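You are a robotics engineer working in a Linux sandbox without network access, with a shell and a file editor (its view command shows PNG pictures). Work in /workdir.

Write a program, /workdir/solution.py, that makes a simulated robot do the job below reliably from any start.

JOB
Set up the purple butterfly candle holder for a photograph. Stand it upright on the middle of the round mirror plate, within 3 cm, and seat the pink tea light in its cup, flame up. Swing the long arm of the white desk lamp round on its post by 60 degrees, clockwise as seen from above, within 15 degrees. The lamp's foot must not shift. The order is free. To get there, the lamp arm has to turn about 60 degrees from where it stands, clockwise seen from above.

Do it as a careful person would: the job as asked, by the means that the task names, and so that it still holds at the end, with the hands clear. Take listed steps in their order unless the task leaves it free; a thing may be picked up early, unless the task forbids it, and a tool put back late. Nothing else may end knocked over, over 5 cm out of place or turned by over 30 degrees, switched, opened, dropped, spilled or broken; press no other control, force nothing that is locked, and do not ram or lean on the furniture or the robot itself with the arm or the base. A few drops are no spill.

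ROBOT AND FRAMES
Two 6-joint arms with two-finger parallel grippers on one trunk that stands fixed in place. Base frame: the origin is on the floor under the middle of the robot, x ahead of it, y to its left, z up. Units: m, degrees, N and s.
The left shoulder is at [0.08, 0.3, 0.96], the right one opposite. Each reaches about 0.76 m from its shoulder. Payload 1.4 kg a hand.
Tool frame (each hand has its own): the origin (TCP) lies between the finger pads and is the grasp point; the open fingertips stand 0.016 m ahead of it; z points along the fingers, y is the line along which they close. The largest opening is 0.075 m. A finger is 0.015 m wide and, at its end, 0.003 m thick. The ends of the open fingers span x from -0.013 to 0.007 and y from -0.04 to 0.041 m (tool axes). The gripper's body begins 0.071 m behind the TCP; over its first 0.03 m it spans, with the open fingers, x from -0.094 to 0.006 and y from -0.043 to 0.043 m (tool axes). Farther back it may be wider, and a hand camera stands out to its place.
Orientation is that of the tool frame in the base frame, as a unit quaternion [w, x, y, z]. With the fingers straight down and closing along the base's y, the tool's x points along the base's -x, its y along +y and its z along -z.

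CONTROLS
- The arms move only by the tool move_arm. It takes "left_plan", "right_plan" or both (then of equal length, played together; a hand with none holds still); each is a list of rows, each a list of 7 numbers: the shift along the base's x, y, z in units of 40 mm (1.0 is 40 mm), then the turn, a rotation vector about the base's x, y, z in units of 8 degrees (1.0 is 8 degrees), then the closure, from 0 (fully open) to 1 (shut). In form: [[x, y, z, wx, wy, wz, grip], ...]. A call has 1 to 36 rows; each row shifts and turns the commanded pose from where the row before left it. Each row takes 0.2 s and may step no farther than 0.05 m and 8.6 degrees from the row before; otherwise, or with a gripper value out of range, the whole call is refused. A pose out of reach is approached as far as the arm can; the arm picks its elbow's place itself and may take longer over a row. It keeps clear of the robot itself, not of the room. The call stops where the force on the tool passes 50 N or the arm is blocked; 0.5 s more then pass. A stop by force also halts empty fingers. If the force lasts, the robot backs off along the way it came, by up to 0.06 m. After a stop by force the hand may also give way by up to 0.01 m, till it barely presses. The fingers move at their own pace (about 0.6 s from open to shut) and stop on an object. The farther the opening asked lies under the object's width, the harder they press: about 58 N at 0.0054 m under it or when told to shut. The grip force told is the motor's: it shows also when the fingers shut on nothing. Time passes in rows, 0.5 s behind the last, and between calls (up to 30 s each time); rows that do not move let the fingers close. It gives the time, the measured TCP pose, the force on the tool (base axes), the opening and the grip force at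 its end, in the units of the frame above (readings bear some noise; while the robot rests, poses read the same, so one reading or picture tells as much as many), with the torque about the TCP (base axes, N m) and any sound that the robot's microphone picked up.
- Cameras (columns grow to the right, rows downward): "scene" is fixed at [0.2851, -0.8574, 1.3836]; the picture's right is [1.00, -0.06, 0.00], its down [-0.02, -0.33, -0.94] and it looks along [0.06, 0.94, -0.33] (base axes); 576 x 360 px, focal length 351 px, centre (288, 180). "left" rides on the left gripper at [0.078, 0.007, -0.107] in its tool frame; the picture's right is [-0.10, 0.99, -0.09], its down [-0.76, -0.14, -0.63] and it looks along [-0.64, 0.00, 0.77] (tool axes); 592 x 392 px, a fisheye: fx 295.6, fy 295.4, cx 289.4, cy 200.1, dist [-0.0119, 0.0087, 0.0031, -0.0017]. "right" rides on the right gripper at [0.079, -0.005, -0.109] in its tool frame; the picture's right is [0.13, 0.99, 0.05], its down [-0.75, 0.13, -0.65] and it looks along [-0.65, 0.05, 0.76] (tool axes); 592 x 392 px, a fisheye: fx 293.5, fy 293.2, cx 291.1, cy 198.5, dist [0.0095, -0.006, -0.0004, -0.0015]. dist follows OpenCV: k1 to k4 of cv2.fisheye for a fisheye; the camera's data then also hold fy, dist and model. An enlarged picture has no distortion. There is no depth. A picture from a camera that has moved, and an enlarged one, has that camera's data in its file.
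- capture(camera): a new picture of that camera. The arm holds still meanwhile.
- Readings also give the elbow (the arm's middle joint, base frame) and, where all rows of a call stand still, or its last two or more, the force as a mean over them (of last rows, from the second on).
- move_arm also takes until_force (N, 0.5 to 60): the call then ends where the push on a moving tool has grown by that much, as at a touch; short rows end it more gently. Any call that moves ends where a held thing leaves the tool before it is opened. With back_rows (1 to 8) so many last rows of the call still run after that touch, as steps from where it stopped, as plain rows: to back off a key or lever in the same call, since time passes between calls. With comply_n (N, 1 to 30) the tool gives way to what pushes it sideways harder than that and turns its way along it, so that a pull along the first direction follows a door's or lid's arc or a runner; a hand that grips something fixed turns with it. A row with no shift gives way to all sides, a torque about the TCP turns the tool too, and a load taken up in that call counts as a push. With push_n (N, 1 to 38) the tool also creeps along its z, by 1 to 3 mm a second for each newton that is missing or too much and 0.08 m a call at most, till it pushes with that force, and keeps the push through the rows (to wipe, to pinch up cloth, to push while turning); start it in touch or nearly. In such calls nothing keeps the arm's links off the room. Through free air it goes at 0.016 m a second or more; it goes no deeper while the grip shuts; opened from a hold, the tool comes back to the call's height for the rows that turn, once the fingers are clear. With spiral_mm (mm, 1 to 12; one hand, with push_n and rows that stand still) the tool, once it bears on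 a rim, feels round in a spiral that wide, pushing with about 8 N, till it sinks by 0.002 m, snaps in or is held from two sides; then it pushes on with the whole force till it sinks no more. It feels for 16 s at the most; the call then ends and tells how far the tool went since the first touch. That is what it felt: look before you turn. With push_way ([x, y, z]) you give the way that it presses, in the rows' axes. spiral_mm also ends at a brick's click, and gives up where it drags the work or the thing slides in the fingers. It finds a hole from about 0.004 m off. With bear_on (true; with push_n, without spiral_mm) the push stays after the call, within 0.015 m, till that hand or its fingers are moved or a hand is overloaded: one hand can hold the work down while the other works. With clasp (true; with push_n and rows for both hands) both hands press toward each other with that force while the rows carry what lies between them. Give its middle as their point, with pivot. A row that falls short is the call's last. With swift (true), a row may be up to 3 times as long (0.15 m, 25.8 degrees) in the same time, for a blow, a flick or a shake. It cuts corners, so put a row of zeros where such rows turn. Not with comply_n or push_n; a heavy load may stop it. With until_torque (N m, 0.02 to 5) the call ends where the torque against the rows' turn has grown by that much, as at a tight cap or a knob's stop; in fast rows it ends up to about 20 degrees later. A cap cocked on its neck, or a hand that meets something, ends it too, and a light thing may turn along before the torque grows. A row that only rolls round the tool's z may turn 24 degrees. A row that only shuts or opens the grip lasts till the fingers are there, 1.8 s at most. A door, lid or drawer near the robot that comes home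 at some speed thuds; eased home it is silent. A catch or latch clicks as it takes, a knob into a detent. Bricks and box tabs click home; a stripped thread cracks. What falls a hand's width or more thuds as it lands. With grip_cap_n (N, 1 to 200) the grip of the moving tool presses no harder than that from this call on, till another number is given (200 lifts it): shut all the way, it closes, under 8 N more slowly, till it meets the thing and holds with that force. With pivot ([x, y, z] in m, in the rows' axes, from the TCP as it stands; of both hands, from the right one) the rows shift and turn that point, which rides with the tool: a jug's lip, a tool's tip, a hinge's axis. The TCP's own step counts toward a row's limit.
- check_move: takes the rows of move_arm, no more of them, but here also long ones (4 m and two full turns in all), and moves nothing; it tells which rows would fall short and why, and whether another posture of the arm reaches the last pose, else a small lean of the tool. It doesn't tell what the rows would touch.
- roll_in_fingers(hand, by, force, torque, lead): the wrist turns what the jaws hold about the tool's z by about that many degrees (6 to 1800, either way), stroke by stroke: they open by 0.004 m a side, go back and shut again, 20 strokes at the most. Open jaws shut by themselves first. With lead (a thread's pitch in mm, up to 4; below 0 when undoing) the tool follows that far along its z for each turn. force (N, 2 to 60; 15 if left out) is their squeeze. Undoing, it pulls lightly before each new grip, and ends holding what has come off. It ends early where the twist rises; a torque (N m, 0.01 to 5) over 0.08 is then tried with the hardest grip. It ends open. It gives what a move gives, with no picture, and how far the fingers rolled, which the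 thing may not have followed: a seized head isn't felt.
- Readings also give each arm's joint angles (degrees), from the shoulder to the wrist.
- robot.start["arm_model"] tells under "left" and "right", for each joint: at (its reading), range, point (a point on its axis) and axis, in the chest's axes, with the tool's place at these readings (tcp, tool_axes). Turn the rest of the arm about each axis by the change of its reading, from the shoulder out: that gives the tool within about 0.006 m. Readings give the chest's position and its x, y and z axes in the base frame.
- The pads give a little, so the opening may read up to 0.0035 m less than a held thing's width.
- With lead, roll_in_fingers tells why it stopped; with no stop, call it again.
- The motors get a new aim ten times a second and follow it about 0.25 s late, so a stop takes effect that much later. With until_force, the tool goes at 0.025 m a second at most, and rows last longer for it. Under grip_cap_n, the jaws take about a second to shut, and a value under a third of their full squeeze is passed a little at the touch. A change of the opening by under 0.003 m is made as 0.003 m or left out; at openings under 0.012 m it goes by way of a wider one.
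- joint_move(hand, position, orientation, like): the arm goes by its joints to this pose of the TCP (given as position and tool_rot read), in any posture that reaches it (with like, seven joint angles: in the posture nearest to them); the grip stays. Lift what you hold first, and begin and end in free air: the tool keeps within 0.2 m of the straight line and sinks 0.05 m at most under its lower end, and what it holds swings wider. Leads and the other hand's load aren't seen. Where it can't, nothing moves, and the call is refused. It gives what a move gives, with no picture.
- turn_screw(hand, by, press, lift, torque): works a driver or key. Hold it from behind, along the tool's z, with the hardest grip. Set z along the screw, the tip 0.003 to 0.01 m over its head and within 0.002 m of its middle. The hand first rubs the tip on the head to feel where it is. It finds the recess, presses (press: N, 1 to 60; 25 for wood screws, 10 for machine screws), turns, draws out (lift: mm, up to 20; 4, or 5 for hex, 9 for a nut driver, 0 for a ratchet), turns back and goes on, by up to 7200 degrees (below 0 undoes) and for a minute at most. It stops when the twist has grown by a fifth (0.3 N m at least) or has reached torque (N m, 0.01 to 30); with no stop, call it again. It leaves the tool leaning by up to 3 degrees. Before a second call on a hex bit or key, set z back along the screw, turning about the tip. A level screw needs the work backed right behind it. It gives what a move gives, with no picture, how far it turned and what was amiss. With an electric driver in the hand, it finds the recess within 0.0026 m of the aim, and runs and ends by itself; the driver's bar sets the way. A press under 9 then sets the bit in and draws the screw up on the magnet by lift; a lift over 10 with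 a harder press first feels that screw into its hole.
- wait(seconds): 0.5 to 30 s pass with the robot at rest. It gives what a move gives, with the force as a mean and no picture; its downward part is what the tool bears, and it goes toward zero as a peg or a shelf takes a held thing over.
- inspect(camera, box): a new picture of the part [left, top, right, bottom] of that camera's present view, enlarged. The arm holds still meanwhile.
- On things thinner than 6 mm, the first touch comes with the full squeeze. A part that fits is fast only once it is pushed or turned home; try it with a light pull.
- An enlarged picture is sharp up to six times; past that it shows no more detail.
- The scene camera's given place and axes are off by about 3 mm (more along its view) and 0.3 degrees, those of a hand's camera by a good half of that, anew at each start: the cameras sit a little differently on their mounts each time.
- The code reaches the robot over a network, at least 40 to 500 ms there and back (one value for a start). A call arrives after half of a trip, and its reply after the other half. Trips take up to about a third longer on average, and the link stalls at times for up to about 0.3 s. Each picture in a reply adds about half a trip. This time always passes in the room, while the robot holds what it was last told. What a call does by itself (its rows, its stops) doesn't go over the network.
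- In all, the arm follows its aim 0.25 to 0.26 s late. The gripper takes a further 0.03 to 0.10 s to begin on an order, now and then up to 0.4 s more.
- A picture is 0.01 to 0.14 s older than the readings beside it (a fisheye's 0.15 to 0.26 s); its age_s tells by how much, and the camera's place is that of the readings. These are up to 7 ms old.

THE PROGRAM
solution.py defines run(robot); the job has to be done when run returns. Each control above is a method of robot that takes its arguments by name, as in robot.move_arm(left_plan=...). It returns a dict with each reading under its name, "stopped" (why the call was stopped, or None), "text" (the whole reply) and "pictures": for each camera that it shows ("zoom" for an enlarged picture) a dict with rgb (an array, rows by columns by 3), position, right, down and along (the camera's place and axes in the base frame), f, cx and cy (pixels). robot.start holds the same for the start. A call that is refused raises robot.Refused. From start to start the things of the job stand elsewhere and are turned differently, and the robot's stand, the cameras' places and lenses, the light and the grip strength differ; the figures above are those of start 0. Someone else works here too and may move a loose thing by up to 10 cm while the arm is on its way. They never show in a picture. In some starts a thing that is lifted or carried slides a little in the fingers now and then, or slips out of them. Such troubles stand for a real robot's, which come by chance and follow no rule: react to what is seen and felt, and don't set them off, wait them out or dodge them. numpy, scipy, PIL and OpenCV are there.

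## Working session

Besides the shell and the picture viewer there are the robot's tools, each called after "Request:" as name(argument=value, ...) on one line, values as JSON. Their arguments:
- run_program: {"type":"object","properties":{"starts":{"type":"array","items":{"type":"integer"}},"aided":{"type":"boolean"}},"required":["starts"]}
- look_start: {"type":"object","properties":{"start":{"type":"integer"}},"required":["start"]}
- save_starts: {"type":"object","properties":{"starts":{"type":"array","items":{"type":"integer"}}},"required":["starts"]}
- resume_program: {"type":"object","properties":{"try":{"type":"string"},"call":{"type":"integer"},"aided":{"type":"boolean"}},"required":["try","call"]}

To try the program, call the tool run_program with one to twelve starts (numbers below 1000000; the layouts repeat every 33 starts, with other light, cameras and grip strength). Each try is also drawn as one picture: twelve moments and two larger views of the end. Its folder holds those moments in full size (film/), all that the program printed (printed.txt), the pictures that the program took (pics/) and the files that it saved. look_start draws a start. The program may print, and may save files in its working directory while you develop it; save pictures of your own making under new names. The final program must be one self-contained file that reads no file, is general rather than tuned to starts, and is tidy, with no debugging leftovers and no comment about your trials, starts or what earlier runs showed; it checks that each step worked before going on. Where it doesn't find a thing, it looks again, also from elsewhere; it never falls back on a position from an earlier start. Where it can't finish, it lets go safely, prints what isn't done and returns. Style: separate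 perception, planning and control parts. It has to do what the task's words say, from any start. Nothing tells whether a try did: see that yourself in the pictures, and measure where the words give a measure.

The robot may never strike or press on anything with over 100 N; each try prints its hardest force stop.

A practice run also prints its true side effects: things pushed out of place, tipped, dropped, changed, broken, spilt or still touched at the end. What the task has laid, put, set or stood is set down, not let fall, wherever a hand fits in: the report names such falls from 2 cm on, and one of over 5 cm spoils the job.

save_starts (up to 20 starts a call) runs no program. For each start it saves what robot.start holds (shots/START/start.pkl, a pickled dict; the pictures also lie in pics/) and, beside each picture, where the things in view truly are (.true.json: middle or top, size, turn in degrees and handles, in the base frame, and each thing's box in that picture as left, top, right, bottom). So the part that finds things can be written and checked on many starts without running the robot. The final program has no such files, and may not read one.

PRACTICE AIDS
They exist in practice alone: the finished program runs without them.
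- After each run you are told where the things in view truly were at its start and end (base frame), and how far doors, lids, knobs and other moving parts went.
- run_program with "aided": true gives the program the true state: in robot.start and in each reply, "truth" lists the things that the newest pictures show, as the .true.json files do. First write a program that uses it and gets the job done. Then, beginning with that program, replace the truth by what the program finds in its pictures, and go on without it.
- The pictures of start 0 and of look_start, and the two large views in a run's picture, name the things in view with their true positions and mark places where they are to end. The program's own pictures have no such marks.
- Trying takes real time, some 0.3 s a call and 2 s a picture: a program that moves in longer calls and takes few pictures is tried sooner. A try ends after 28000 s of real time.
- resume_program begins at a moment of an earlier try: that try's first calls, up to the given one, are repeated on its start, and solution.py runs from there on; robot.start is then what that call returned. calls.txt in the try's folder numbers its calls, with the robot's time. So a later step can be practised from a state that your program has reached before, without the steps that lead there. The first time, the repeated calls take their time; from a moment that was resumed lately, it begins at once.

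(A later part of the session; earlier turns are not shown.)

```bash
cd /workdir && ls && wc -l src/*.py && cat build.sh && cat src/90_job.py
```

```text
build.sh
dev
pics
runs
shots
solution.py
src
start0
  124 src/10_base.py
  100 src/20_shapes.py
  245 src/30_perception.py
  236 src/35_search.py
   67 src/50_kin.py
  303 src/55_plan.py
  126 src/70_control.py
  400 src/90_job.py
 1601 total
#!/bin/sh
cd /workdir
if [ "$1" = final ]; then cat src/*.py > solution.py; else cat src/*.py dev/tail.py $1 > solution.py; fi
python -c "import solution" && rm -rf __pycache__
# ======================================================================================
# The job
# ======================================================================================

SWING = -60.0
ATTEMPTS = 6
PARTS = {"lamp": "swinging the lamp's arm", "holder": "standing the holder on the mirror",
         "light": "seating the tea light"}
SURVEY_STATIONS = ((0.25, 0.17), (0.22, 0.34), (0.36, 0.2, -20, -15), (0.36, 0.34, 10, -15))
SHAPES = {"holder": HOLDER, "mirror": MIRROR, "light": LIGHT}
FINDERS = {"holder": find_holder, "light": find_light, "mirror": find_mirror}
TRACKERS = {"holder": track_holder, "mirror": track_mirror, "light": track_light}


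class Job:
    def __init__(self, robot):
        self.robot = robot
        chest = make_pose(robot.start["chest position"], np.array(robot.start["chest axes"]).T)
        kinematics = {name: Kinematics(robot.start["arm_model"][name], chest) for name in ("left", "right")}
        self.calibration = Calibration(kinematics, {name: reading_of(robot.start, name) for name in kinematics})
        self.arms = {name: Arm(robot, name, self.calibration) for name in kinematics}
        self.things = {"platform": chest}
        self.spaces = {name: Space(arm.kinematics, self.things) for name, arm in self.arms.items()}
        self.done = set()
        self.in_hand = None
        self.lamp_goal = None
        self.lamp_lookouts = itertools.cycle(["scene", "right", "left"])

    # ---- moving about

    def other(self, arm):
        return self.arms["left" if arm.name == "right" else "right"]

    def travel(self, arm, goal, speed=FAST, load=None):
        """Go to a pose by a free way; `load` names the thing in the hand."""
        other = self.other(arm)
        space = replace(self.spaces[arm.name], other_arm=body_balls(other.pose[None], other.kinematics.solve([other.pose])[1]))
        if load:
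            space = space.carrying(load, self.in_hand)
        way, cost = space.carrying_route(arm.pose, goal) if load else space.route(arm.pose, goal)
        if cost > max(2 * IMPOSSIBLE, space.cost([arm.pose])[0]):
            raise Setback(f"the {arm.name} arm finds no free way")
        arm.follow(way, speed)

    def station(self, arm, ahead, aside, yaw=0.0, lean=-3.0, height=0.04):
        """Go to a pose well above the desk; `aside` and `yaw` count outward for either arm."""
        base = arm.kinematics.base
        goal = hand_pose([ahead, np.sign(base[1]) * aside, base[2] + height], np.sign(base[1]) * yaw, lean)
        if distance(arm.pose, goal) > 0.02:
            self.travel(arm, goal)

    def park(self, arm):
        self.station(arm, 0.24, 0.34)

    # ---- looking

    @property
    def desk(self):
        return self.calibration.desk

    def footing(self, name, pose):
        """How far above the desk a thing stands at this pose."""
        on_mirror = name != "mirror" and "mirror" in self.things and distance(pose, self.things["mirror"]) < MIRROR_RADIUS
        return MIRROR_HEIGHT * on_mirror

    def note(self, arm, name, seen):
        """Take in that a hand sees a thing standing at this pose."""
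        footing = self.footing(name, seen)
        self.things[name] = raised(levelled(arm.learn(name, raised(seen, -footing))), footing)

    def survey(self):
        """Find everything afresh, from as many stations as it takes."""
        nearest = {}
        for name in FINDERS:
            self.calibration.forget(name)
        for station in SURVEY_STATIONS:
            for arm in self.arms.values():
                self.station(arm, *station)
            for arm in self.arms.values():
                view = arm.view()
                for name, find in FINDERS.items():
                    if fit := find(view, self.desk):
                        view.hide(SHAPES[name], fit.pose, 0.002)
                        self.note(arm, name, fit.pose)
                        sighting = distance(fit.pose, view.pose), yaw_of(self.things[name])
                        nearest[name] = min(sighting, nearest.get(name, sighting))
            if len(nearest) == len(FINDERS):
                break
        for name in FINDERS:
            self.things.pop(name, None)
            if name in nearest:
                self.things[name] = make_pose(self.calibration.place_of(name), yaw=nearest[name][1])
        self.locate_glue_gun()

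    def locate_glue_gun(self):
        gun = find_glue_gun([view for arm in self.arms.values() for view, *_ in arm.glimpses], self.desk)
        if gun is not None:
            self.things["glue gun"] = gun

    def need(self, name):
        if name not in self.things:
            raise Setback(f"the {name} isn't found")
        return self.things[name]

    def measure(self, arm, name, expected):
        """A thing's pose by a close look with this hand, or None if it isn't near where it is expected."""
        shape = SHAPES[name]
        view = arm.close_view(place(expected, 1.15 * shape.points))
        fit = TRACKERS[name](view, [expected])
        return fit.pose if fit else None

    def locate(self, arm, name, search=True):
        """Measure a standing thing anew. Gives how far it is from where it was thought to be."""
        before = guess = self.things[name]
        if search:
            fit = FINDERS[name](arm.view(), self.desk + self.footing(name, before))
            guess = fit.pose if fit else before
        pose = self.measure(arm, name, guess)
        if pose is None or tilt_of(pose) > 12:
            raise Setback(f"the {name} isn't where it was")
        self.note(arm, name, pose)
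        return distance(before, self.things[name])

    # ---- the lamp

    def find_lamp(self):
        """Look for the lamp, each time with another camera."""
        camera = next(self.lamp_lookouts)
        if camera == "scene":
            for arm in self.arms.values():
                self.station(arm, *SURVEY_STATIONS[0])
            view = View(self.robot.capture(camera="scene")["pictures"]["scene"])
            rough = spot_lamp(view, self.desk)
            picture = enlarge(self.robot, "scene", view, place(rough, AROUND_LAMP))
            fit = picture and measure_lamp(View(picture), rough, tilt=0.2)
        else:
            arm = self.arms[camera]
            self.park(self.other(arm))
            self.station(arm, 0.34, 0.28, yaw=-15, lean=-62, height=0.15)
            view = arm.view()
            fit = measure_lamp(view, spot_lamp(view, self.desk), tilt=1.5)
        if not fit:
            raise Setback("the lamp isn't found")
        self.things["lamp"] = levelled(fit.pose)

    def locate_lamp(self, arm):
        """Measure the lamp from in front of its head. The first measure sets the goal."""
        lamp = self.things["lamp"]
        fit = track_lamp(arm.close_view(place(lamp, AROUND_LAMP_ARM)), lamp)
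        if fit is None:
            raise Setback("the lamp's head isn't where it was expected")
        end = make_pose([HEAD_END, 0, ARM_HEIGHT])
        lamp = self.things["lamp"] = levelled(fit.pose @ end) @ inverse(end)
        if self.lamp_goal is None:
            self.lamp_goal = yaw_of(lamp) + SWING
        return lamp

    def swing_left(self):
        return SWING if self.lamp_goal is None else wrap(self.lamp_goal - yaw_of(self.things["lamp"]))

    def push_lamp(self, sweep):
        """Straddle the head's end with open fingers and take it round the post."""
        arm = self.arms[sweep.arm]
        self.park(self.other(arm))
        arm.set_opening(OPEN)
        self.travel(arm, sweep.hand(self.things["lamp"], LOOK_GAP))
        lamp = self.locate_lamp(arm)
        arm.settle(sweep.hand(lamp, ENTRY_GAP), 0.004)
        try:
            arm.settle(sweep.hand(lamp), 0.006)
            arm.follow([sweep.hand(turned(lamp, angle)) for angle in np.linspace(0, sweep.angle, 16)[1:]], GENTLE)
            self.things["lamp"] = turned(lamp, sweep.angle - np.sign(sweep.angle) * FORK_PLAY)
            arm.follow([sweep.hand(self.things["lamp"])], STEADY)
        finally:
            arm.follow([moved(arm.pose, LOOK_GAP * heading(bearing((arm.pose - lamp)[:3, 3])))], STEADY)
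        self.locate_lamp(arm)
        self.park(arm)

    def swing_lamp(self):
        self.find_lamp()
        for _ in range(4):
            angle = self.swing_left()
            sweep = plan_sweep(self.spaces, self.things["lamp"], angle + np.sign(angle) * FORK_PLAY)
            if sweep is None:
                raise Setback("the lamp's head is out of reach")
            self.push_lamp(sweep)
            print('   lamp missing', self.swing_left())
            if abs(self.swing_left()) < 7:
                self.done.add("lamp")
                return

    # ---- the holder and the tea light

    def hover(self, arm, reach, point):
        self.park(self.other(arm))
        self.travel(arm, reach.above(point))

    def approach(self, name, planner):
        """Hover over a thing as planned, and plan anew if it turns out to stand elsewhere."""
        for _ in range(4):
            plan = planner(self.spaces, self.things) or plan_handover(self.spaces, self.things, name)
            if plan is None:
                raise Setback(f"the {name} is out of reach")
            self.hover(self.arms[plan.arm], plan.pick, place(self.things[name], GRIPS[name].point))
            shift = self.locate(self.arms[plan.arm], name)
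            self.locate_glue_gun()
            if shift < 0.01:
                return self.arms[plan.arm], plan
        raise Setback(f"the {name} doesn't stay in its place")

    @contextmanager
    def holding(self, arm, name, reach):
        """Take a thing and lift it; afterwards let go and rise. After a setback it is first put back."""
        grip, grasp = GRIPS[name], None
        arm.set_opening(grip.width + 0.02)
        try:
            ready = reach.at(place(self.things[name], grip.point) + 0.022 * UP)
            halfway = blend(arm.pose, ready, 0.4)
            halfway[:2, 3] = ready[:2, 3]
            arm.follow([halfway, ready], STEADY)
            if self.locate(arm, name, search=False) > 0.012:
                raise Setback(f"the {name} has been moved")
            grasp = reach.at(place(self.things[name], grip.point))
            arm.follow([raised(grasp, 0.018), raised(grasp, 0.004)], SLOW)
            arm.trim(grasp, 0.0015)
            arm.set_opening(0)
            if not arm.holds(grip.width):
                raise Setback(f"the fingers missed the {name}")
            self.in_hand = inverse(arm.pose) @ self.things[name]
            self.calibration.forget(name)
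            arm.settle(raised(grasp, grip.lift), 0.004)
            self.check_hold(arm, name)
            yield
        except Setback:
            if arm.holds(grip.width):
                self.carry(arm, name, grasp)
                arm.settle(grasp, 0.004)
            raise
        finally:
            arm.set_opening(grip.width + 0.014)
            above = replace(reach, yaw=yaw_of(arm.pose) + 180).above(place(arm.pose, PINCH))
            halfway = blend(arm.pose, above, 0.6)
            halfway[:2, 3] = arm.pose[:2, 3]
            arm.follow([raised(arm.pose, 0.025), halfway, above], STEADY)

    def check_hold(self, arm, name):
        """Measure anew how the thing lies in the hand."""
        pose = self.measure(arm, name, arm.pose @ self.in_hand) if arm.opening > GRIPS[name].width / 2 else None
        if pose is None:
            raise Setback(f"the {name} has slipped")
        self.in_hand = inverse(arm.pose) @ pose

    def carry(self, arm, name, goal):
        """Take the held thing to above a pose of the hand, low over the desk."""
        lift = self.desk + GRIPS[name].lift - (arm.pose @ self.in_hand)[2, 3]
        if lift > 0.005:
            arm.settle(raised(arm.pose, lift), 0.004)
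        self.travel(arm, raised(goal, arm.pose[2, 3] - goal[2, 3]), STEADY, load=name)

    def locate_mirror(self, arm, holder):
        """Measure the mirror anew, round the holder at this pose. Tells whether enough of its rim shows."""
        view = arm.view()
        view.hide(HOLDER, holder, 0.002)
        fit = find_mirror(view, self.desk) or track_mirror(view, [self.things.get("mirror", holder)])
        if fit:
            self.note(arm, "mirror", fit.pose)
        return fit is not None

    def review(self, arm):
        """From above the cup, see whether the holder stands on the mirror's middle and the tea light is seated."""
        self.done -= {"holder", "light"}
        self.locate(arm, "holder")
        holder = self.things["holder"]
        if self.locate_mirror(arm, holder) and distance(holder, self.things["mirror"]) < 0.018:
            self.done.add("holder")
        seat = seat_of(holder)
        if is_seated(arm.close_view(place(seat, 1.3 * LIGHT.points)), seat):
            self.done.add("light")
            self.things.pop("light", None)

    def take_stock(self):
        """Survey the desk. Unless the three things plainly stand apart, see from above the cup what is done."""
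        self.survey()
        self.done -= {"holder", "light"}
        holder = self.things.get("holder")
        if holder is None or all(distance(holder, self.things.get(name, holder)) > DISC_RADIUS for name in ("mirror", "light")):
            return
        arm, reach = plan_look_into_cup(self.spaces, holder)
        self.hover(self.arms[arm], reach, place(holder, GRIPS["holder"].point))
        self.review(self.arms[arm])

    def set_down(self, arm, name, goal):
        """Stand the held thing at a pose; one on the mirror is corrected by sight."""
        on_mirror = distance(goal, self.things["mirror"]) < MIRROR_RADIUS
        self.carry(arm, name, goal @ inverse(self.in_hand))
        self.check_hold(arm, name)
        arm.settle(raised(goal, 0.01) @ inverse(self.in_hand), 0.004)
        if on_mirror and self.locate_mirror(arm, arm.pose @ self.in_hand):
            if distance(goal, self.things["mirror"]) > 0.04:
                raise Setback("the mirror has been moved")
            goal = moved(goal, (self.things["mirror"] - goal)[:3, 3] * [1, 1, 0])
            arm.trim(raised(goal, 0.008) @ inverse(self.in_hand), 0.004)
        arm.trim(goal @ inverse(self.in_hand), 0.002, tries=3)
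        self.things[name] = levelled(arm.pose @ self.in_hand)

    def stand_holder(self):
        self.need("holder"), self.need("mirror")
        if plan := plan_holder(self.spaces, self.things):
            self.hover(self.arms[plan.arm], plan.put, plan.goal[:3, 3])
            self.locate_mirror(self.arms[plan.arm], self.things["holder"])
        arm, plan = self.approach("holder", plan_holder)
        with self.holding(arm, "holder", plan.pick):
            self.set_down(arm, "holder", plan.goal)
        self.review(arm)

    def lower_into_cup(self, arm):
        """Lower the held tea light, keeping it over the cup's middle by sight. Tells whether it went in."""
        steps_inside = 0
        for _ in range(30):
            light, holder = arm.pose @ self.in_hand, self.things["holder"]
            view = arm.close_view(np.vstack([place(holder, 1.15 * HOLDER.solids[0]), place(light, FLAME.points)]))
            slid = flame_offset(view, light)
            view.hide(LIGHT, light, 0.001)
            fit = fit_outline(HOLDER, view, holder, 0.005, tilt=0.5)
            off = light[:3, 3] - place(fit.pose, [CUP_X, 0, CUP_RIM])
            print('   off', (1000 * off).round(1), 'free %.1f slid %.1f sup %.2f len %.2f' % (1000 * place(inverse(self.in_hand), fingertips_shape(arm.opening).points)[:, 2].min(), 1000 * slid, fit.support, fit.length))
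            if slid > 0.0015 or fit.support < 0.4:
                return False
            self.things["holder"] = levelled(fit.pose)
            steps_inside = steps_inside + 1 if off[2] < -0.0032 else 0
            if off[2] < -0.0055 or steps_inside == 3:
                return True
            centred = np.linalg.norm(off[:2]) < 0.001 or steps_inside > 0
            arm.nudge([-off[0], -off[1], -np.clip(off[2] - 0.002, 0.003 * centred, 0.005)])
        return False

    def insert(self, arm, reach):
        """Bring the held tea light to the front of the cup, over it, and into it."""
        def over_cup(height, ahead=0.0):
            point = place(self.things["holder"], [CUP_X + ahead, 0, CUP_RIM + height])
            return make_pose(point, yaw=reach.yaw - yaw_of(inverse(self.in_hand)) + 180) @ inverse(self.in_hand)

        self.carry(arm, "light", over_cup(0, BEFORE_CUP))
        for _ in range(3):
            self.check_hold(arm, "light")
            if self.locate(arm, "holder") > 0.04:
                raise Setback("the holder has been moved")
            arm.follow([over_cup(0.018, 0.035), arm.nudged(over_cup(0), 0.015 * UP)], STEADY)
            if self.lower_into_cup(arm):
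                del self.things["light"]
                self.calibration.forget("holder")
                return
            arm.follow([over_cup(0.025), over_cup(0.02, BEFORE_CUP)], STEADY)
        raise Setback("the tea light doesn't go into the cup")

    def seat_light(self):
        self.need("holder"), self.need("light")
        arm, plan = self.approach("light", plan_light)
        with self.holding(arm, "light", plan.pick):
            if distance(plan.goal, self.things["holder"]) > DISC_RADIUS:
                return self.set_down(arm, "light", plan.goal)
            self.insert(arm, plan.put)
        self.review(arm)

    # ---- all together

    def attempt(self, step):
        """Run a step. Tells whether it got to its end."""
        try:
            step()
        except (Setback, self.robot.Refused) as setback:
            print(f"Setback: {setback}.")
            return False
        return True

    def get_ready(self):
        for arm in self.arms.values():
            arm.follow([raised(arm.pose, 0.1)], FAST)
            arm.align_camera()
        self.take_stock()

    def clear_hands(self):
        for arm in self.arms.values():
            self.park(arm)

    def work(self):
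        steps = {"lamp": self.swing_lamp, "holder": self.stand_holder, "light": self.seat_light}
        tries = dict.fromkeys(steps, 0)
        self.attempt(self.get_ready)
        while part := next((part for part in steps if part not in self.done and tries[part] < ATTEMPTS), None):
            tries[part] += 1
            if not self.attempt(steps[part]) or part not in self.done:
                self.attempt(self.take_stock)
        self.attempt(self.clear_hands)
        left_undone = [words for part, words in PARTS.items() if part not in self.done]
        print(f"Not done: {'; '.join(left_undone)}." if left_undone else "All done.")


def run(robot):
    Job(robot).work()
```

```bash
cd /workdir && cat src/70_control.py
```

```text
# ======================================================================================
# Control
# ======================================================================================

ROW_TIME, ROW_SHIFT, ROW_TURN, MAX_ROWS = 0.2, 0.04, 8.0, 36
FAST, STEADY, GENTLE, SLOW = 0.18, 0.08, 0.05, 0.03
PAD_GIVE = 0.005
PRESSING = 16.0  # an upward force reading beyond this isn't just the joints' friction


class Setback(Exception):
    """A step didn't work; the job goes on from a fresh look at everything."""


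def enlarge(robot, camera, view, points):
    """An enlarged picture of the part of a view that holds these points, or None if it doesn't show them."""
    pixels = view.project(points)
    low, high = np.clip([pixels.min(axis=0) - 20, pixels.max(axis=0) + 20], 0, view.size).astype(int)
    if (high - low).min() < 30:
        return None
    return robot.inspect(camera=camera, box=[*low.tolist(), *high.tolist()])["pictures"]["zoom"]


def reading_of(reply, arm):
    w, x, y, z = reply[f"{arm}_tool_rot"]
    return make_pose(reply[f"{arm}_position"], Rotation.from_quat([x, y, z, w]).as_matrix())


class Arm:
    """One arm with its hand's camera. Its poses are true ones: the readings, corrected by the calibration."""

    def __init__(self, robot, name, calibration):
        self.robot, self.name = robot, name
        self.calibration, self.kinematics = calibration, calibration.kinematics[name]
        self.closure = 0.0
        self._read(robot.start)
        self.camera = View(robot.start["pictures"][name])
        self.camera.pose = inverse(self.reading) @ self.camera.pose
        self.camera_shift = np.zeros(3)
        self.glimpses = []

    def _read(self, reply):
        self.reading, self.opening = reading_of(reply, self.name), reply[f"{self.name}_width"]
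        self.force = np.array(reply[f"{self.name}_contact_force"])

    @property
    def pose(self):
        return self.calibration.true_pose(self.name, self.reading)

    def _play(self, rows, **options):
        for first in range(0, len(rows), MAX_ROWS):
            plan = [[*map(float, row), self.closure] for row in rows[first:first + MAX_ROWS]]
            reply = self.robot.move_arm(**{f"{self.name}_plan": plan}, **options)
            self._read(reply)
            if reply["stopped"]:
                raise Setback(f"the {self.name} arm stopped: {reply['stopped']}")

    def follow(self, poses, speed):
        """Move through the poses. Steps count from the readings, so the joints' give is made up for."""
        rows, last = [], self.reading
        for pose in (self.calibration.reading_at(self.name, pose) for pose in poses):
            shift, rotation = pose[:3, 3] - last[:3, 3], turn_between(last, pose)
            count = int(max(np.linalg.norm(shift) / (speed * ROW_TIME), np.linalg.norm(rotation) / ROW_TURN)) + 1
            rows += [np.r_[shift / ROW_SHIFT, rotation / ROW_TURN] / count] * count
            last = pose
        self._play(rows + [np.zeros(6)])

    def nudged(self, pose, shift):
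        """The pose shifted by the base joint, the elbow and the wrist alone, which tips it a little."""
        pivots, axes = (part[[0, 2, 3]] for part in self.kinematics.joint_axes(pose))
        angles = np.linalg.solve(np.cross(axes, pose[:3, 3] - pivots).T, shift)
        return moved(pose, shift, np.degrees(angles @ axes))

    def nudge(self, shift):
        """Shift the tool by some millimetres. The shoulder, which sticks the most, takes no part."""
        if self.force[2] > PRESSING and shift[2] < 0:
            raise Setback(f"the {self.name} hand bears on something")
        self.follow([self.nudged(self.pose, np.clip(shift, -0.012, 0.02))], SLOW)

    def trim(self, pose, tolerance, tries=5):
        """Take out what the joints' friction has left of the way to a pose."""
        for _ in range(tries):
            if distance(self.pose, pose) < tolerance:
                break
            self.nudge((pose - self.pose)[:3, 3])

    def settle(self, pose, tolerance):
        self.follow([pose], STEADY)
        self.trim(pose, tolerance)

    def set_opening(self, width, force=25):
        self.closure = float(np.clip(1 - width / OPEN, 0, 1))
        self._play([np.zeros(6)] * 3, grip_cap_n=force)

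    def holds(self, width):
        """Whether the shut fingers have come to rest on something of this width."""
        self._play([np.zeros(6)])
        return self.closure == 1 and abs(self.opening - width) < PAD_GIVE

    def _view(self, picture):
        view = View(picture)
        view.pose = self.pose @ make_pose(self.camera_shift) @ inverse(self.reading) @ view.pose
        view.hide(hand_shape(self.opening + PAD_GIVE * (self.closure == 1)), self.pose, 0.0012)
        return view

    def view(self):
        view = self._view(self.robot.capture(camera=self.name)["pictures"][self.name])
        self.glimpses = self.glimpses[-4:] + [(view, self.reading, inverse(self.pose) @ view.pose)]
        return view

    def learn(self, name, seen):
        """Improve the calibration by a thing just seen on the desk. Gives its pose as it appears afterwards."""
        seen = self.calibration.learn(self.name, self.reading, name, seen)
        for view, reading, mount in self.glimpses:
            view.pose = self.calibration.true_pose(self.name, reading) @ mount
        return seen

    def close_view(self, points):
        picture = enlarge(self.robot, self.name, self.camera, place(inverse(self.pose), points))
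        return self._view(picture) if picture else self.view()

    def align_camera(self):
        view = View(self.robot.capture(camera=self.name)["pictures"][self.name])
        self.camera_shift = camera_shift(view, self.reading, self.opening)
```

```bash
cd /workdir && cat src/10_base.py src/20_shapes.py src/30_perception.py
```

```text
"""Set up the butterfly candle holder on the mirror, seat the tea light, swing the lamp's arm.

The parts, in order: geometry and shapes, perception, planning, control, the job.
Poses are 4 x 4 matrices in the base frame; lengths are in metres and angles in degrees.
"""
import itertools
from contextlib import contextmanager
from dataclasses import dataclass, replace

import cv2
import numpy as np
from scipy.spatial.distance import cdist
from scipy.spatial.transform import Rotation

# ======================================================================================
# Geometry
# ======================================================================================

UP = np.array([0.0, 0.0, 1.0])


def unit(v):
    return v / (np.linalg.norm(v, axis=-1, keepdims=True) + 1e-12)


def wrap(angle):
    return (angle + 180.0) % 360.0 - 180.0


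def turn(rotvec):
    return cv2.Rodrigues(np.radians(np.asarray(rotvec, float)))[0]


def turn_between(start, end):
    """The rotation vector, in base axes, that takes one pose's orientation to another's."""
    return Rotation.from_matrix(end[:3, :3] @ start[:3, :3].T).as_rotvec(degrees=True)


def make_pose(position=(0, 0, 0), rotation=None, yaw=0.0):
    pose = np.eye(4)
    pose[:3, :3] = turn([0, 0, yaw]) if rotation is None else rotation
    pose[:3, 3] = position
    return pose


def inverse(pose):
    return make_pose(-pose[:3, :3].T @ pose[:3, 3], pose[:3, :3].T)


def place(pose, points):
    return np.asarray(points, float) @ pose[:3, :3].T + pose[:3, 3]


def place_each(poses, points):
    return np.einsum("nij,kj->nki", poses[:, :3, :3], points) + poses[:, None, :3, 3]


def moved(pose, shift=(0, 0, 0), rotvec=(0, 0, 0)):
    """The pose shifted, and turned about its own origin, in base axes."""
    return make_pose(pose[:3, 3] + shift, turn(rotvec) @ pose[:3, :3])


def blend(start, end, part):
    return moved(start, part * (end[:3, 3] - start[:3, 3]), part * turn_between(start, end))


def bearing(v):
    return np.degrees(np.arctan2(v[1], v[0]))


def heading(angle):
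    return np.array([np.cos(np.radians(angle)), np.sin(np.radians(angle)), 0.0])


def tilt_of(pose):
    return np.degrees(np.arccos(np.clip(pose[2, 2], -1, 1)))


def yaw_of(pose):
    return bearing(pose[:3, 0])


def levelled(pose):
    return make_pose(pose[:3, 3], yaw=yaw_of(pose))


def raised(pose, height):
    return moved(pose, height * UP)


def turned(pose, angle):
    return pose @ make_pose(yaw=angle)


def distance(first, second):
    return np.linalg.norm(first[:3, 3] - second[:3, 3])


def ring(radius, z, x=0.0, count=72):
    a = np.linspace(0, 2 * np.pi, count, endpoint=False)
    return np.c_[x + radius * np.cos(a), radius * np.sin(a), np.full(count, z)]


def cylinder(radius, bottom, top, x=0.0):
    return np.vstack([ring(radius, bottom, x), ring(radius, top, x)])


def box(x, y, z):
    return np.array(list(itertools.product(x, y, z)), float)


def rounded_box(x, y, z, radius):
    corners = box(*np.add([x, y, z], [radius, -radius]))
    return (corners[:, None] + radius * unit(box(*[(-1, 0, 1)] * 3))).reshape(-1, 3)


def resample(loop, spacing):
    """Evenly spaced points on a closed line."""
    closed = np.vstack([loop, loop[:1]])
    length = np.r_[0, np.cumsum(np.linalg.norm(np.diff(closed, axis=0), axis=1))]
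    at = np.linspace(0, length[-1], max(8, int(length[-1] / spacing)), endpoint=False)
    return np.stack([np.interp(at, length, column) for column in closed.T], axis=1)


# ======================================================================================
# Shapes of the things. Each has its origin in the middle of its underside and z up.
# ======================================================================================


@dataclass
class Shape:
    """Convex solids (point sets) and flat sheets (an outline, then its holes)."""
    solids: list
    sheets: list = ()
    hue: float = None       # of its colour, if it has one
    spacing: float = 0.002  # between the points at which its outline is measured
    details: list = ()      # shapes whose outlines show within this one's
    turns: bool = True      # whether its turn about z has to be found

    @property
    def points(self):
        return np.vstack([*self.solids, *(sheet[0] for sheet in self.sheets)])


DISC_RADIUS = 0.0425
CUP_X, CUP_FLOOR, CUP_RIM, CUP_RADIUS = 0.008, 0.004, 0.018, 0.0215
WING_ROOT, WING_SWEEP = -0.031, 24.0
WING_MM = (
    [(0, 3), (0, 61), (3, 60), (4.5, 55.5), (8, 62), (14, 70), (20, 78), (30, 89), (40, 97), (50, 102),
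     (60, 106), (66, 107.5), (69, 107), (67, 103), (64, 100), (62, 93), (61.5, 80), (60, 68), (57, 58),
     (51, 49), (43, 45), (36, 41), (39, 36), (40, 29), (39, 22), (38, 19), (43, 16), (45, 10), (42, 4.5),
     (37, 3), (33, 5), (30, 10), (24, 8), (16, 4.5), (9, 7), (5, 3)],
    [(10, 57), (20, 70), (28, 78.5), (34, 81.5), (39, 81), (42, 74), (40, 67), (36.5, 64), (36, 57),
     (34, 52), (28, 48.5), (22, 47.5), (13, 50), (22, 50.5), (28, 53), (30.5, 57), (30.5, 64), (31.5, 69),
     (30, 73), (27, 73), (20, 67)],
    [(8, 36.5), (10, 32), (14, 29), (20, 31), (22, 35), (19, 39), (14, 42.5), (20, 41.5), (25, 37),
     (27, 31), (26, 25), (21, 22.5), (18, 18.5), (13, 19), (10, 24)])


def wing(side):
    span = heading(side * (90 - WING_SWEEP))
    return [[WING_ROOT, 0, 0] + np.array(loop) / 1000 @ np.array([span, UP]) for loop in WING_MM]


# The holder's x points from the butterfly to the cup.
HOLDER = Shape([cylinder(DISC_RADIUS, 0, 0.001), cylinder(CUP_RADIUS, CUP_FLOOR, CUP_RIM, CUP_X)],
               sheets=[wing(1), wing(-1)], hue=258)

LIGHT_RADIUS, LIGHT_HEIGHT, FLAME_TIP = 0.0189, 0.017, 0.0374
FLAME_RINGS = ((0.002, 0.0195), (0.0042, 0.0243), (0.0028, 0.031), (0.0006, FLAME_TIP))
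FLAME = Shape([np.vstack([ring(radius, z, count=16) for radius, z in FLAME_RINGS])], spacing=0.001, turns=False)


def light_shape(hidden_below):
    body = [ring(LIGHT_RADIUS - 0.0005, hidden_below), cylinder(LIGHT_RADIUS, hidden_below + 0.0005, LIGHT_HEIGHT)]
    return Shape([np.vstack(body)], hue=335, spacing=0.001, turns=False,
                 details=[Shape([ring(LIGHT_RADIUS, LIGHT_HEIGHT)]), FLAME])


LIGHT = light_shape(0.0)
SEATED_LIGHT = light_shape(CUP_RIM - CUP_FLOOR)

MIRROR_RADIUS, MIRROR_HEIGHT = 0.0627, 0.003
MIRROR = Shape([cylinder(MIRROR_RADIUS, 0, MIRROR_HEIGHT)], spacing=0.003, turns=False)

# The lamp's x points along its arm. The head is a rounded slab, rolled about the arm, with a panel under it.
FOOT_RADIUS, FOOT_HEIGHT, POST_RADIUS, ARM_HEIGHT = 0.0795, 0.015, 0.008, 0.412
HEAD_START, HEAD_END, HEAD_HALF_WIDTH = 0.174, 0.354, 0.025
ARM_FRAME = make_pose(ARM_HEIGHT * UP, turn([-24, 0, 0]))
HEAD = place(ARM_FRAME, rounded_box((HEAD_START, HEAD_END), (-HEAD_HALF_WIDTH, HEAD_HALF_WIDTH), (-0.006, 0.006), 0.004))
PANEL = place(ARM_FRAME, box((HEAD_START + 0.009, HEAD_END - 0.009), (-0.019, 0.019), (-0.0075,)))
LAMP_ARM = Shape([place(ARM_FRAME, cylinder(0.006, 0, HEAD_START)[:, ::-1]), HEAD], spacing=0.004)
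LAMP = Shape([np.vstack([cylinder(FOOT_RADIUS, 0, FOOT_HEIGHT - 0.004), ring(FOOT_RADIUS - 0.004, FOOT_HEIGHT)]),
              cylinder(POST_RADIUS, FOOT_HEIGHT, ARM_HEIGHT), cylinder(0.011, ARM_HEIGHT - 0.011, ARM_HEIGHT + 0.011),
              *LAMP_ARM.solids], spacing=0.004)
LAMP_FROM_BELOW = replace(LAMP, details=[Shape([PANEL], spacing=0.004)])
AROUND_LAMP = np.vstack([ring(FOOT_RADIUS, 0), ring(HEAD_END, ARM_HEIGHT)])
AROUND_LAMP_ARM = box((0, HEAD_END + 0.02), (-0.05, 0.05), (ARM_HEIGHT - 0.05, ARM_HEIGHT + 0.03))

# The glue gun's x points to its nozzle. MAT is the pose of the mat under it, in its frame.
GUN_FOOT_HALF_SIZE, MAT_HALF_SIZE = (0.045, 0.023), (0.095, 0.12)
MAT = make_pose([0.02, 0.037, 0], yaw=-8)

OPEN, HAND_CAMERA = 0.075, (0.078, 0, -0.108)
# Sections through a finger, from its tip back: z, front x, back x and thickness, in the tool frame.
FINGER = [(0.0155, 0.006, -0.0046, 0.003), (0.0, 0.006, -0.0177, 0.0057), (-0.02, 0.006, -0.0316, 0.0107),
          (-0.038, 0.006, -0.056, 0.017), (-0.054, 0.006, -0.094, 0.021), (-0.072, 0.006, -0.094, 0.022)]


def finger_solids(opening, sections):
    def section(side, z, front, back, thickness):
        return box((front, back), (side * opening / 2, side * (opening / 2 + thickness)), (z,))

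    return [np.vstack([section(side, *a), section(side, *b)]) for side in (1, -1) for a, b in zip(sections, sections[1:])]


def fingertips_shape(opening):
    return Shape(finger_solids(opening, FINGER[:3]), spacing=0.001, turns=False)


def hand_shape(opening):
    return Shape(finger_solids(opening, FINGER) + [box((0.006, -0.094), (-0.043, 0.043), (-0.071, -0.101))], spacing=0.006)


# ======================================================================================
# Perception
# ======================================================================================

FISHEYE_CIRCLE = 1.07  # in focal lengths; the picture is black beyond it


def white_of(rgb):
    """A picture's colour cast, taken from the brighter of its pale pixels: the desk and the walls."""
    pixels = rgb.reshape(-1, 3)[::7].astype(float)
    level, peak = pixels.mean(axis=1), pixels.max(axis=1)
    pale = (np.ptp(pixels, axis=1) < 0.22 * peak) & (peak < 245) & (level > 10)
    if not pale.any():
        return np.ones(3)
    bright = pale & (level >= np.median(level[pale]))
    return np.median(pixels[bright] / level[bright, None], axis=0)


def sample(image, pixels):
    pixels = np.asarray(pixels, np.float32)
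    return cv2.remap(image, pixels[..., 0], pixels[..., 1], cv2.INTER_CUBIC, borderMode=cv2.BORDER_REPLICATE)


class View:
    """A white-balanced picture with its camera. `hidden` marks pixels that the robot itself covers."""

    def __init__(self, picture):
        axes = np.array([picture["right"], picture["down"], picture["along"]], float).T
        self.pose = make_pose(picture["position"], Rotation.from_matrix(axes).as_matrix())
        self.focal = np.array([picture["f"], picture.get("fy", picture["f"])], float)
        self.centre = np.array([picture["cx"], picture["cy"]], float) - 0.5
        self.dist = np.array(picture["dist"]) if picture.get("model") == "fisheye" else None
        rgb = np.asarray(picture["rgb"])
        self.linear = cv2.GaussianBlur((rgb / white_of(rgb)).astype(np.float32) ** 2, (0, 0), 0.8)
        self.colour = np.sqrt(self.linear)
        self.size = np.array(rgb.shape[1::-1])
        off_centre = np.hypot(*(np.indices(rgb.shape[:2]) - self.centre[::-1, None, None]))
        self.hidden = (off_centre > FISHEYE_CIRCLE * self.focal[0]) & (self.dist is not None)
        self._tints = {}

    @property
    def position(self):
        return self.pose[:3, 3]

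    def _distort(self, angle):
        return angle * np.polyval(np.r_[self.dist[::-1], 1.0], angle ** 2)

    def project(self, points):
        local = (np.asarray(points, float) - self.position) @ self.pose[:3, :3]
        across, depth = local[..., :2], local[..., 2:]
        if self.dist is None:
            return self.centre + self.focal * across / np.maximum(depth, 0.005)
        angle = np.arctan2(np.linalg.norm(across, axis=-1, keepdims=True), depth)
        return self.centre + self.focal * unit(across) * self._distort(np.minimum(angle, 1.6))

    def rays(self, pixels):
        across = (np.asarray(pixels, float) - self.centre) / self.focal
        radius = np.linalg.norm(across, axis=-1, keepdims=True)
        if self.dist is None:
            angle = np.arctan(radius)
        else:
            angles = np.linspace(0, 1.6, 400)
            angle = np.interp(radius, self._distort(angles), angles)
        return np.concatenate([unit(across) * np.sin(angle), np.cos(angle)], axis=-1) @ self.pose[:3, :3].T

    def on_level(self, pixels, z):
        """Where the rays of these pixels meet the level plane at height z."""
        rays = self.rays(pixels)
        return self.position + rays * (z - self.position[2]) / np.minimum(rays[..., 2:], -1e-3)

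    def pixels_per_metre(self, point):
        steps = self.project(point + 0.001 * np.vstack([np.zeros(3), self.pose[:3, :2].T]))
        return max(1000 * np.linalg.norm(steps[1:] - steps[0], axis=1).mean(), 1.0)

    def lookup(self, mask, pixels):
        u, v = np.moveaxis(np.clip(np.round(pixels), 0, self.size - 1).astype(int), -1, 0)
        return mask[v, u]

    def shows(self, pixels):
        inside = ((pixels >= 1) & (pixels <= self.size - 2)).all(axis=-1)
        return inside & ~self.lookup(self.hidden, pixels)

    def tint(self, hue):
        """How clearly each pixel has this hue, from 0 to 1."""
        if hue not in self._tints:
            h, s, v = cv2.split(cv2.cvtColor(self.colour, cv2.COLOR_RGB2HSV))
            strength = np.clip(s * v / (v + 12) / 0.17, 0, 1)
            self._tints[hue] = strength * np.clip((34 - np.abs(wrap(h - hue))) / 12, 0, 1)
        return self._tints[hue]

    def hide(self, shape, pose, margin):
        grow = max(1, int(margin * self.pixels_per_metre(pose[:3, 3])))
        self.hidden |= cv2.distanceTransform(1 - silhouette(shape, pose, self), cv2.DIST_L2, 3) <= min(grow, 40)


def outlines(shape, pose, view):
    """For each part of the shape, its closed outlines as the view sees it, in the shape's frame."""
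    parts = []
    for solid in shape.solids:
        hull = cv2.convexHull(view.project(place(pose, solid)).astype(np.float32), returnPoints=False)
        parts.append([solid[hull.ravel()]])
    return [[resample(loop, shape.spacing) for loop in loops] for loops in parts + list(shape.sheets)]


def silhouette(shape, pose, view, shrink=1, parts=None):
    mask = np.zeros(view.size[::-1] // shrink, np.uint8)
    for loops in parts or outlines(shape, pose, view):
        pixels = [np.clip((view.project(place(pose, loop)) + 0.5) / shrink - 0.5, -1e4, 1e4) for loop in loops]
        cv2.fillPoly(mask, [np.round(16 * p).astype(np.int32) for p in pixels], 1, shift=4)
    return mask


def contour(shape, pose, view):
    """The visible points of the silhouette's border: in the shape's frame, in pixels, and outward normals."""
    parts = outlines(shape, pose, view)
    mask = silhouette(shape, pose, view, parts=parts).astype(int)
    loops = [loop for part in parts for loop in part]
    lines = [view.project(place(pose, loop)) for loop in loops]
    along = np.vstack([np.roll(line, -1, axis=0) - np.roll(line, 1, axis=0) for line in lines])
    points, pixels, normals = np.vstack(loops), np.vstack(lines), unit(along[:, ::-1] * [1, -1])
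    outward = view.lookup(mask, pixels - 2 * normals) - view.lookup(mask, pixels + 2 * normals)
    keep = (outward != 0) & view.shows(pixels)
    return points[keep], pixels[keep], (normals * outward[:, None])[keep]


def find_edges(view, pixels, normals, reach, hue):
    """Along each normal, the best edge within reach: its offset in pixels and whether there is one."""
    if len(pixels) == 0:
        return np.zeros(0), np.zeros(0, bool)
    step = 0.5 if reach < 12 else 1.0
    span = int(3 / step)
    count = int(reach / step) + span
    offsets = np.arange(-count, count + 1) * step
    line = pixels[:, None] + offsets[:, None] * normals[:, None]
    beside = normals[:, None, ::-1] * [1, -1]
    profiles = [sample(view.linear, line + k * beside) for k in (-1.5, 0, 1.5)]
    slope = np.linalg.norm(np.gradient(np.mean(profiles, axis=0), step, axis=1), axis=2)
    askew = np.linalg.norm(profiles[2] - profiles[0], axis=2) / 3
    peak = (slope >= np.roll(slope, 1, axis=1)) & (slope > np.roll(slope, -1, axis=1)) & (slope > 2.5 * askew)
    faint = 16 * np.sqrt(np.abs(profiles[1]).mean(axis=2) + 100)
    score = slope / (slope + faint) * peak * view.shows(line) * (np.abs(offsets) <= reach)
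    if hue is not None:
        total = np.cumsum(sample(view.tint(hue), line), axis=1)
        score *= (2 * total - np.roll(total, span, axis=1) - np.roll(total, -span, axis=1)) / span
    rows = np.arange(len(pixels))
    best = np.clip(np.argmax(score * (1 - 0.5 * np.abs(offsets) / reach), axis=1), 1, len(offsets) - 2)
    before, top, after = (slope[rows, best + k] for k in (-1, 0, 1))
    fraction = np.clip(0.5 * (after - before) / np.maximum(2 * top - before - after, 1e-6), -1, 1)
    return offsets[best] + step * fraction, score[rows, best] > 0.2


@dataclass
class Fit:
    pose: np.ndarray
    support: float  # the share of the visible outline that lies on an edge
    length: float   # of the outline that does


def fit_outline(shape, view, guess, reach=0.008, tilt=4.0, lift=0.02):
    """Refine a pose until the shape's outline lies on the edges in the view.

    `reach` is how far off the outline may be at first; `tilt` and `lift` are how uncertain
    the guess is about being level and about its height.
    """
    doubt = np.array([0.05, 0.05, lift, tilt, tilt, 20.0 * shape.turns])
    change = np.zeros(6)
    scale = view.pixels_per_metre(place(guess, shape.solids[-1].mean(axis=0)))

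    def pose_at(x):
        return moved(guess, (x * doubt)[:3], guess[:3, :3] @ (x * doubt)[3:])

    def match(limit):
        pose, matches, visible = pose_at(change), [], 0
        for part in (shape, *shape.details):
            points, pixels, normals = contour(part, pose, view)
            offset, found = find_edges(view, pixels, normals, np.clip(limit * scale, 2.0, 60.0), part.hue)
            matches.append(np.c_[points, pixels + offset[:, None] * normals, normals / max(0.5, limit * scale / 4)][found])
            visible += len(points)
        return np.hsplit(np.vstack(matches), [3, 5]), visible

    def misfit(x, matches):
        points, edges, normals = matches
        return ((view.project(place(pose_at(x), points)) - edges) * normals).sum(axis=1)

    limit = reach
    for _ in range(9):
        matches, visible = match(limit)
        for _ in range(3):
            error = misfit(change, matches)
            slopes = np.stack([misfit(change + 1e-3 * e, matches) - error for e in np.eye(6)], axis=1) / 1e-3
            weighted = slopes.T * 0.25 / (1 + error ** 2)
            change = change - np.linalg.solve(weighted @ slopes + np.eye(6), weighted @ error + change)
        limit = max(0.65 * limit, 0.001)
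    matches, visible = match(0.0015)
    agreeing = int((np.abs(misfit(change, matches)) < 2.5).sum())
    return Fit(pose_at(change), agreeing / max(visible, 1), agreeing * shape.spacing)


def overlap(shape, pose, view):
    """Intersection over union of the silhouette and the pixels near it that have the shape's colour."""
    mask = silhouette(shape, pose, view)
    near = cv2.distanceTransform(1 - mask, cv2.DIST_L2, 3) < 0.012 * view.pixels_per_metre(pose[:3, 3])
    seen = (view.tint(shape.hue) > 0.45) & near & ~view.hidden
    mask = (mask > 0) & ~view.hidden
    return (mask & seen).sum() / max((mask | seen).sum(), 1)


def coloured_patches(view, hue, z, areas):
    """Patches of a hue whose area, were they at height z, lies within `areas`: (place, mask), largest first."""
    mask = ((view.tint(hue) > 0.6) & ~view.hidden).astype(np.uint8)
    mask = cv2.morphologyEx(mask, cv2.MORPH_OPEN, np.ones((2, 2), np.uint8))
    count, labels, stats, _ = cv2.connectedComponentsWithStats(cv2.dilate(mask, np.ones((7, 7), np.uint8)))
    patches = []
    for label in 1 + np.argsort(-stats[1:, cv2.CC_STAT_AREA])[:8]:
        patch = (labels == label) & (mask > 0)
        spot = view.on_level(np.argwhere(patch).mean(axis=0)[::-1], z)
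        if within_reach(spot) and areas[0] < patch.sum() / view.pixels_per_metre(spot) ** 2 < areas[1]:
            patches.append((spot, patch))
    return patches


def within_reach(spot):
    return 0.08 < spot[0] < 0.75 and abs(spot[1]) < 0.7


def slide_onto(shape, pose, view, patch):
    """Shift a pose over the desk until its silhouette covers the patch best. Gives the score and the pose."""
    shrink = int(np.clip(view.pixels_per_metre(pose[:3, 3]) * 0.003, 1, 12))
    size = tuple(int(n) for n in view.size // shrink)
    gain = cv2.resize(np.where(patch, 1.0, -0.6 * ~view.hidden).astype(np.float32), size, interpolation=cv2.INTER_AREA)
    score, pad = -np.inf, 14
    for _ in range(3):
        mask = silhouette(shape, pose, view, shrink)
        left, top, width, height = cv2.boundingRect(mask)
        if width == 0:
            break
        window = np.pad(gain, pad)[top:top + height + 2 * pad, left:left + width + 2 * pad]
        scores = cv2.matchTemplate(window, mask[top:top + height, left:left + width].astype(np.float32), cv2.TM_CCORR)
        _, score, _, best = cv2.minMaxLoc(scores)
        middle = place(pose, [0, 0, 0.03])
        shifted = view.on_level(view.project(middle) + shrink * (np.array(best) - pad), middle[2])
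        pose = moved(pose, np.clip(shifted - middle, -0.08, 0.08))
    return score * shrink ** 2 / patch.sum(), pose
```

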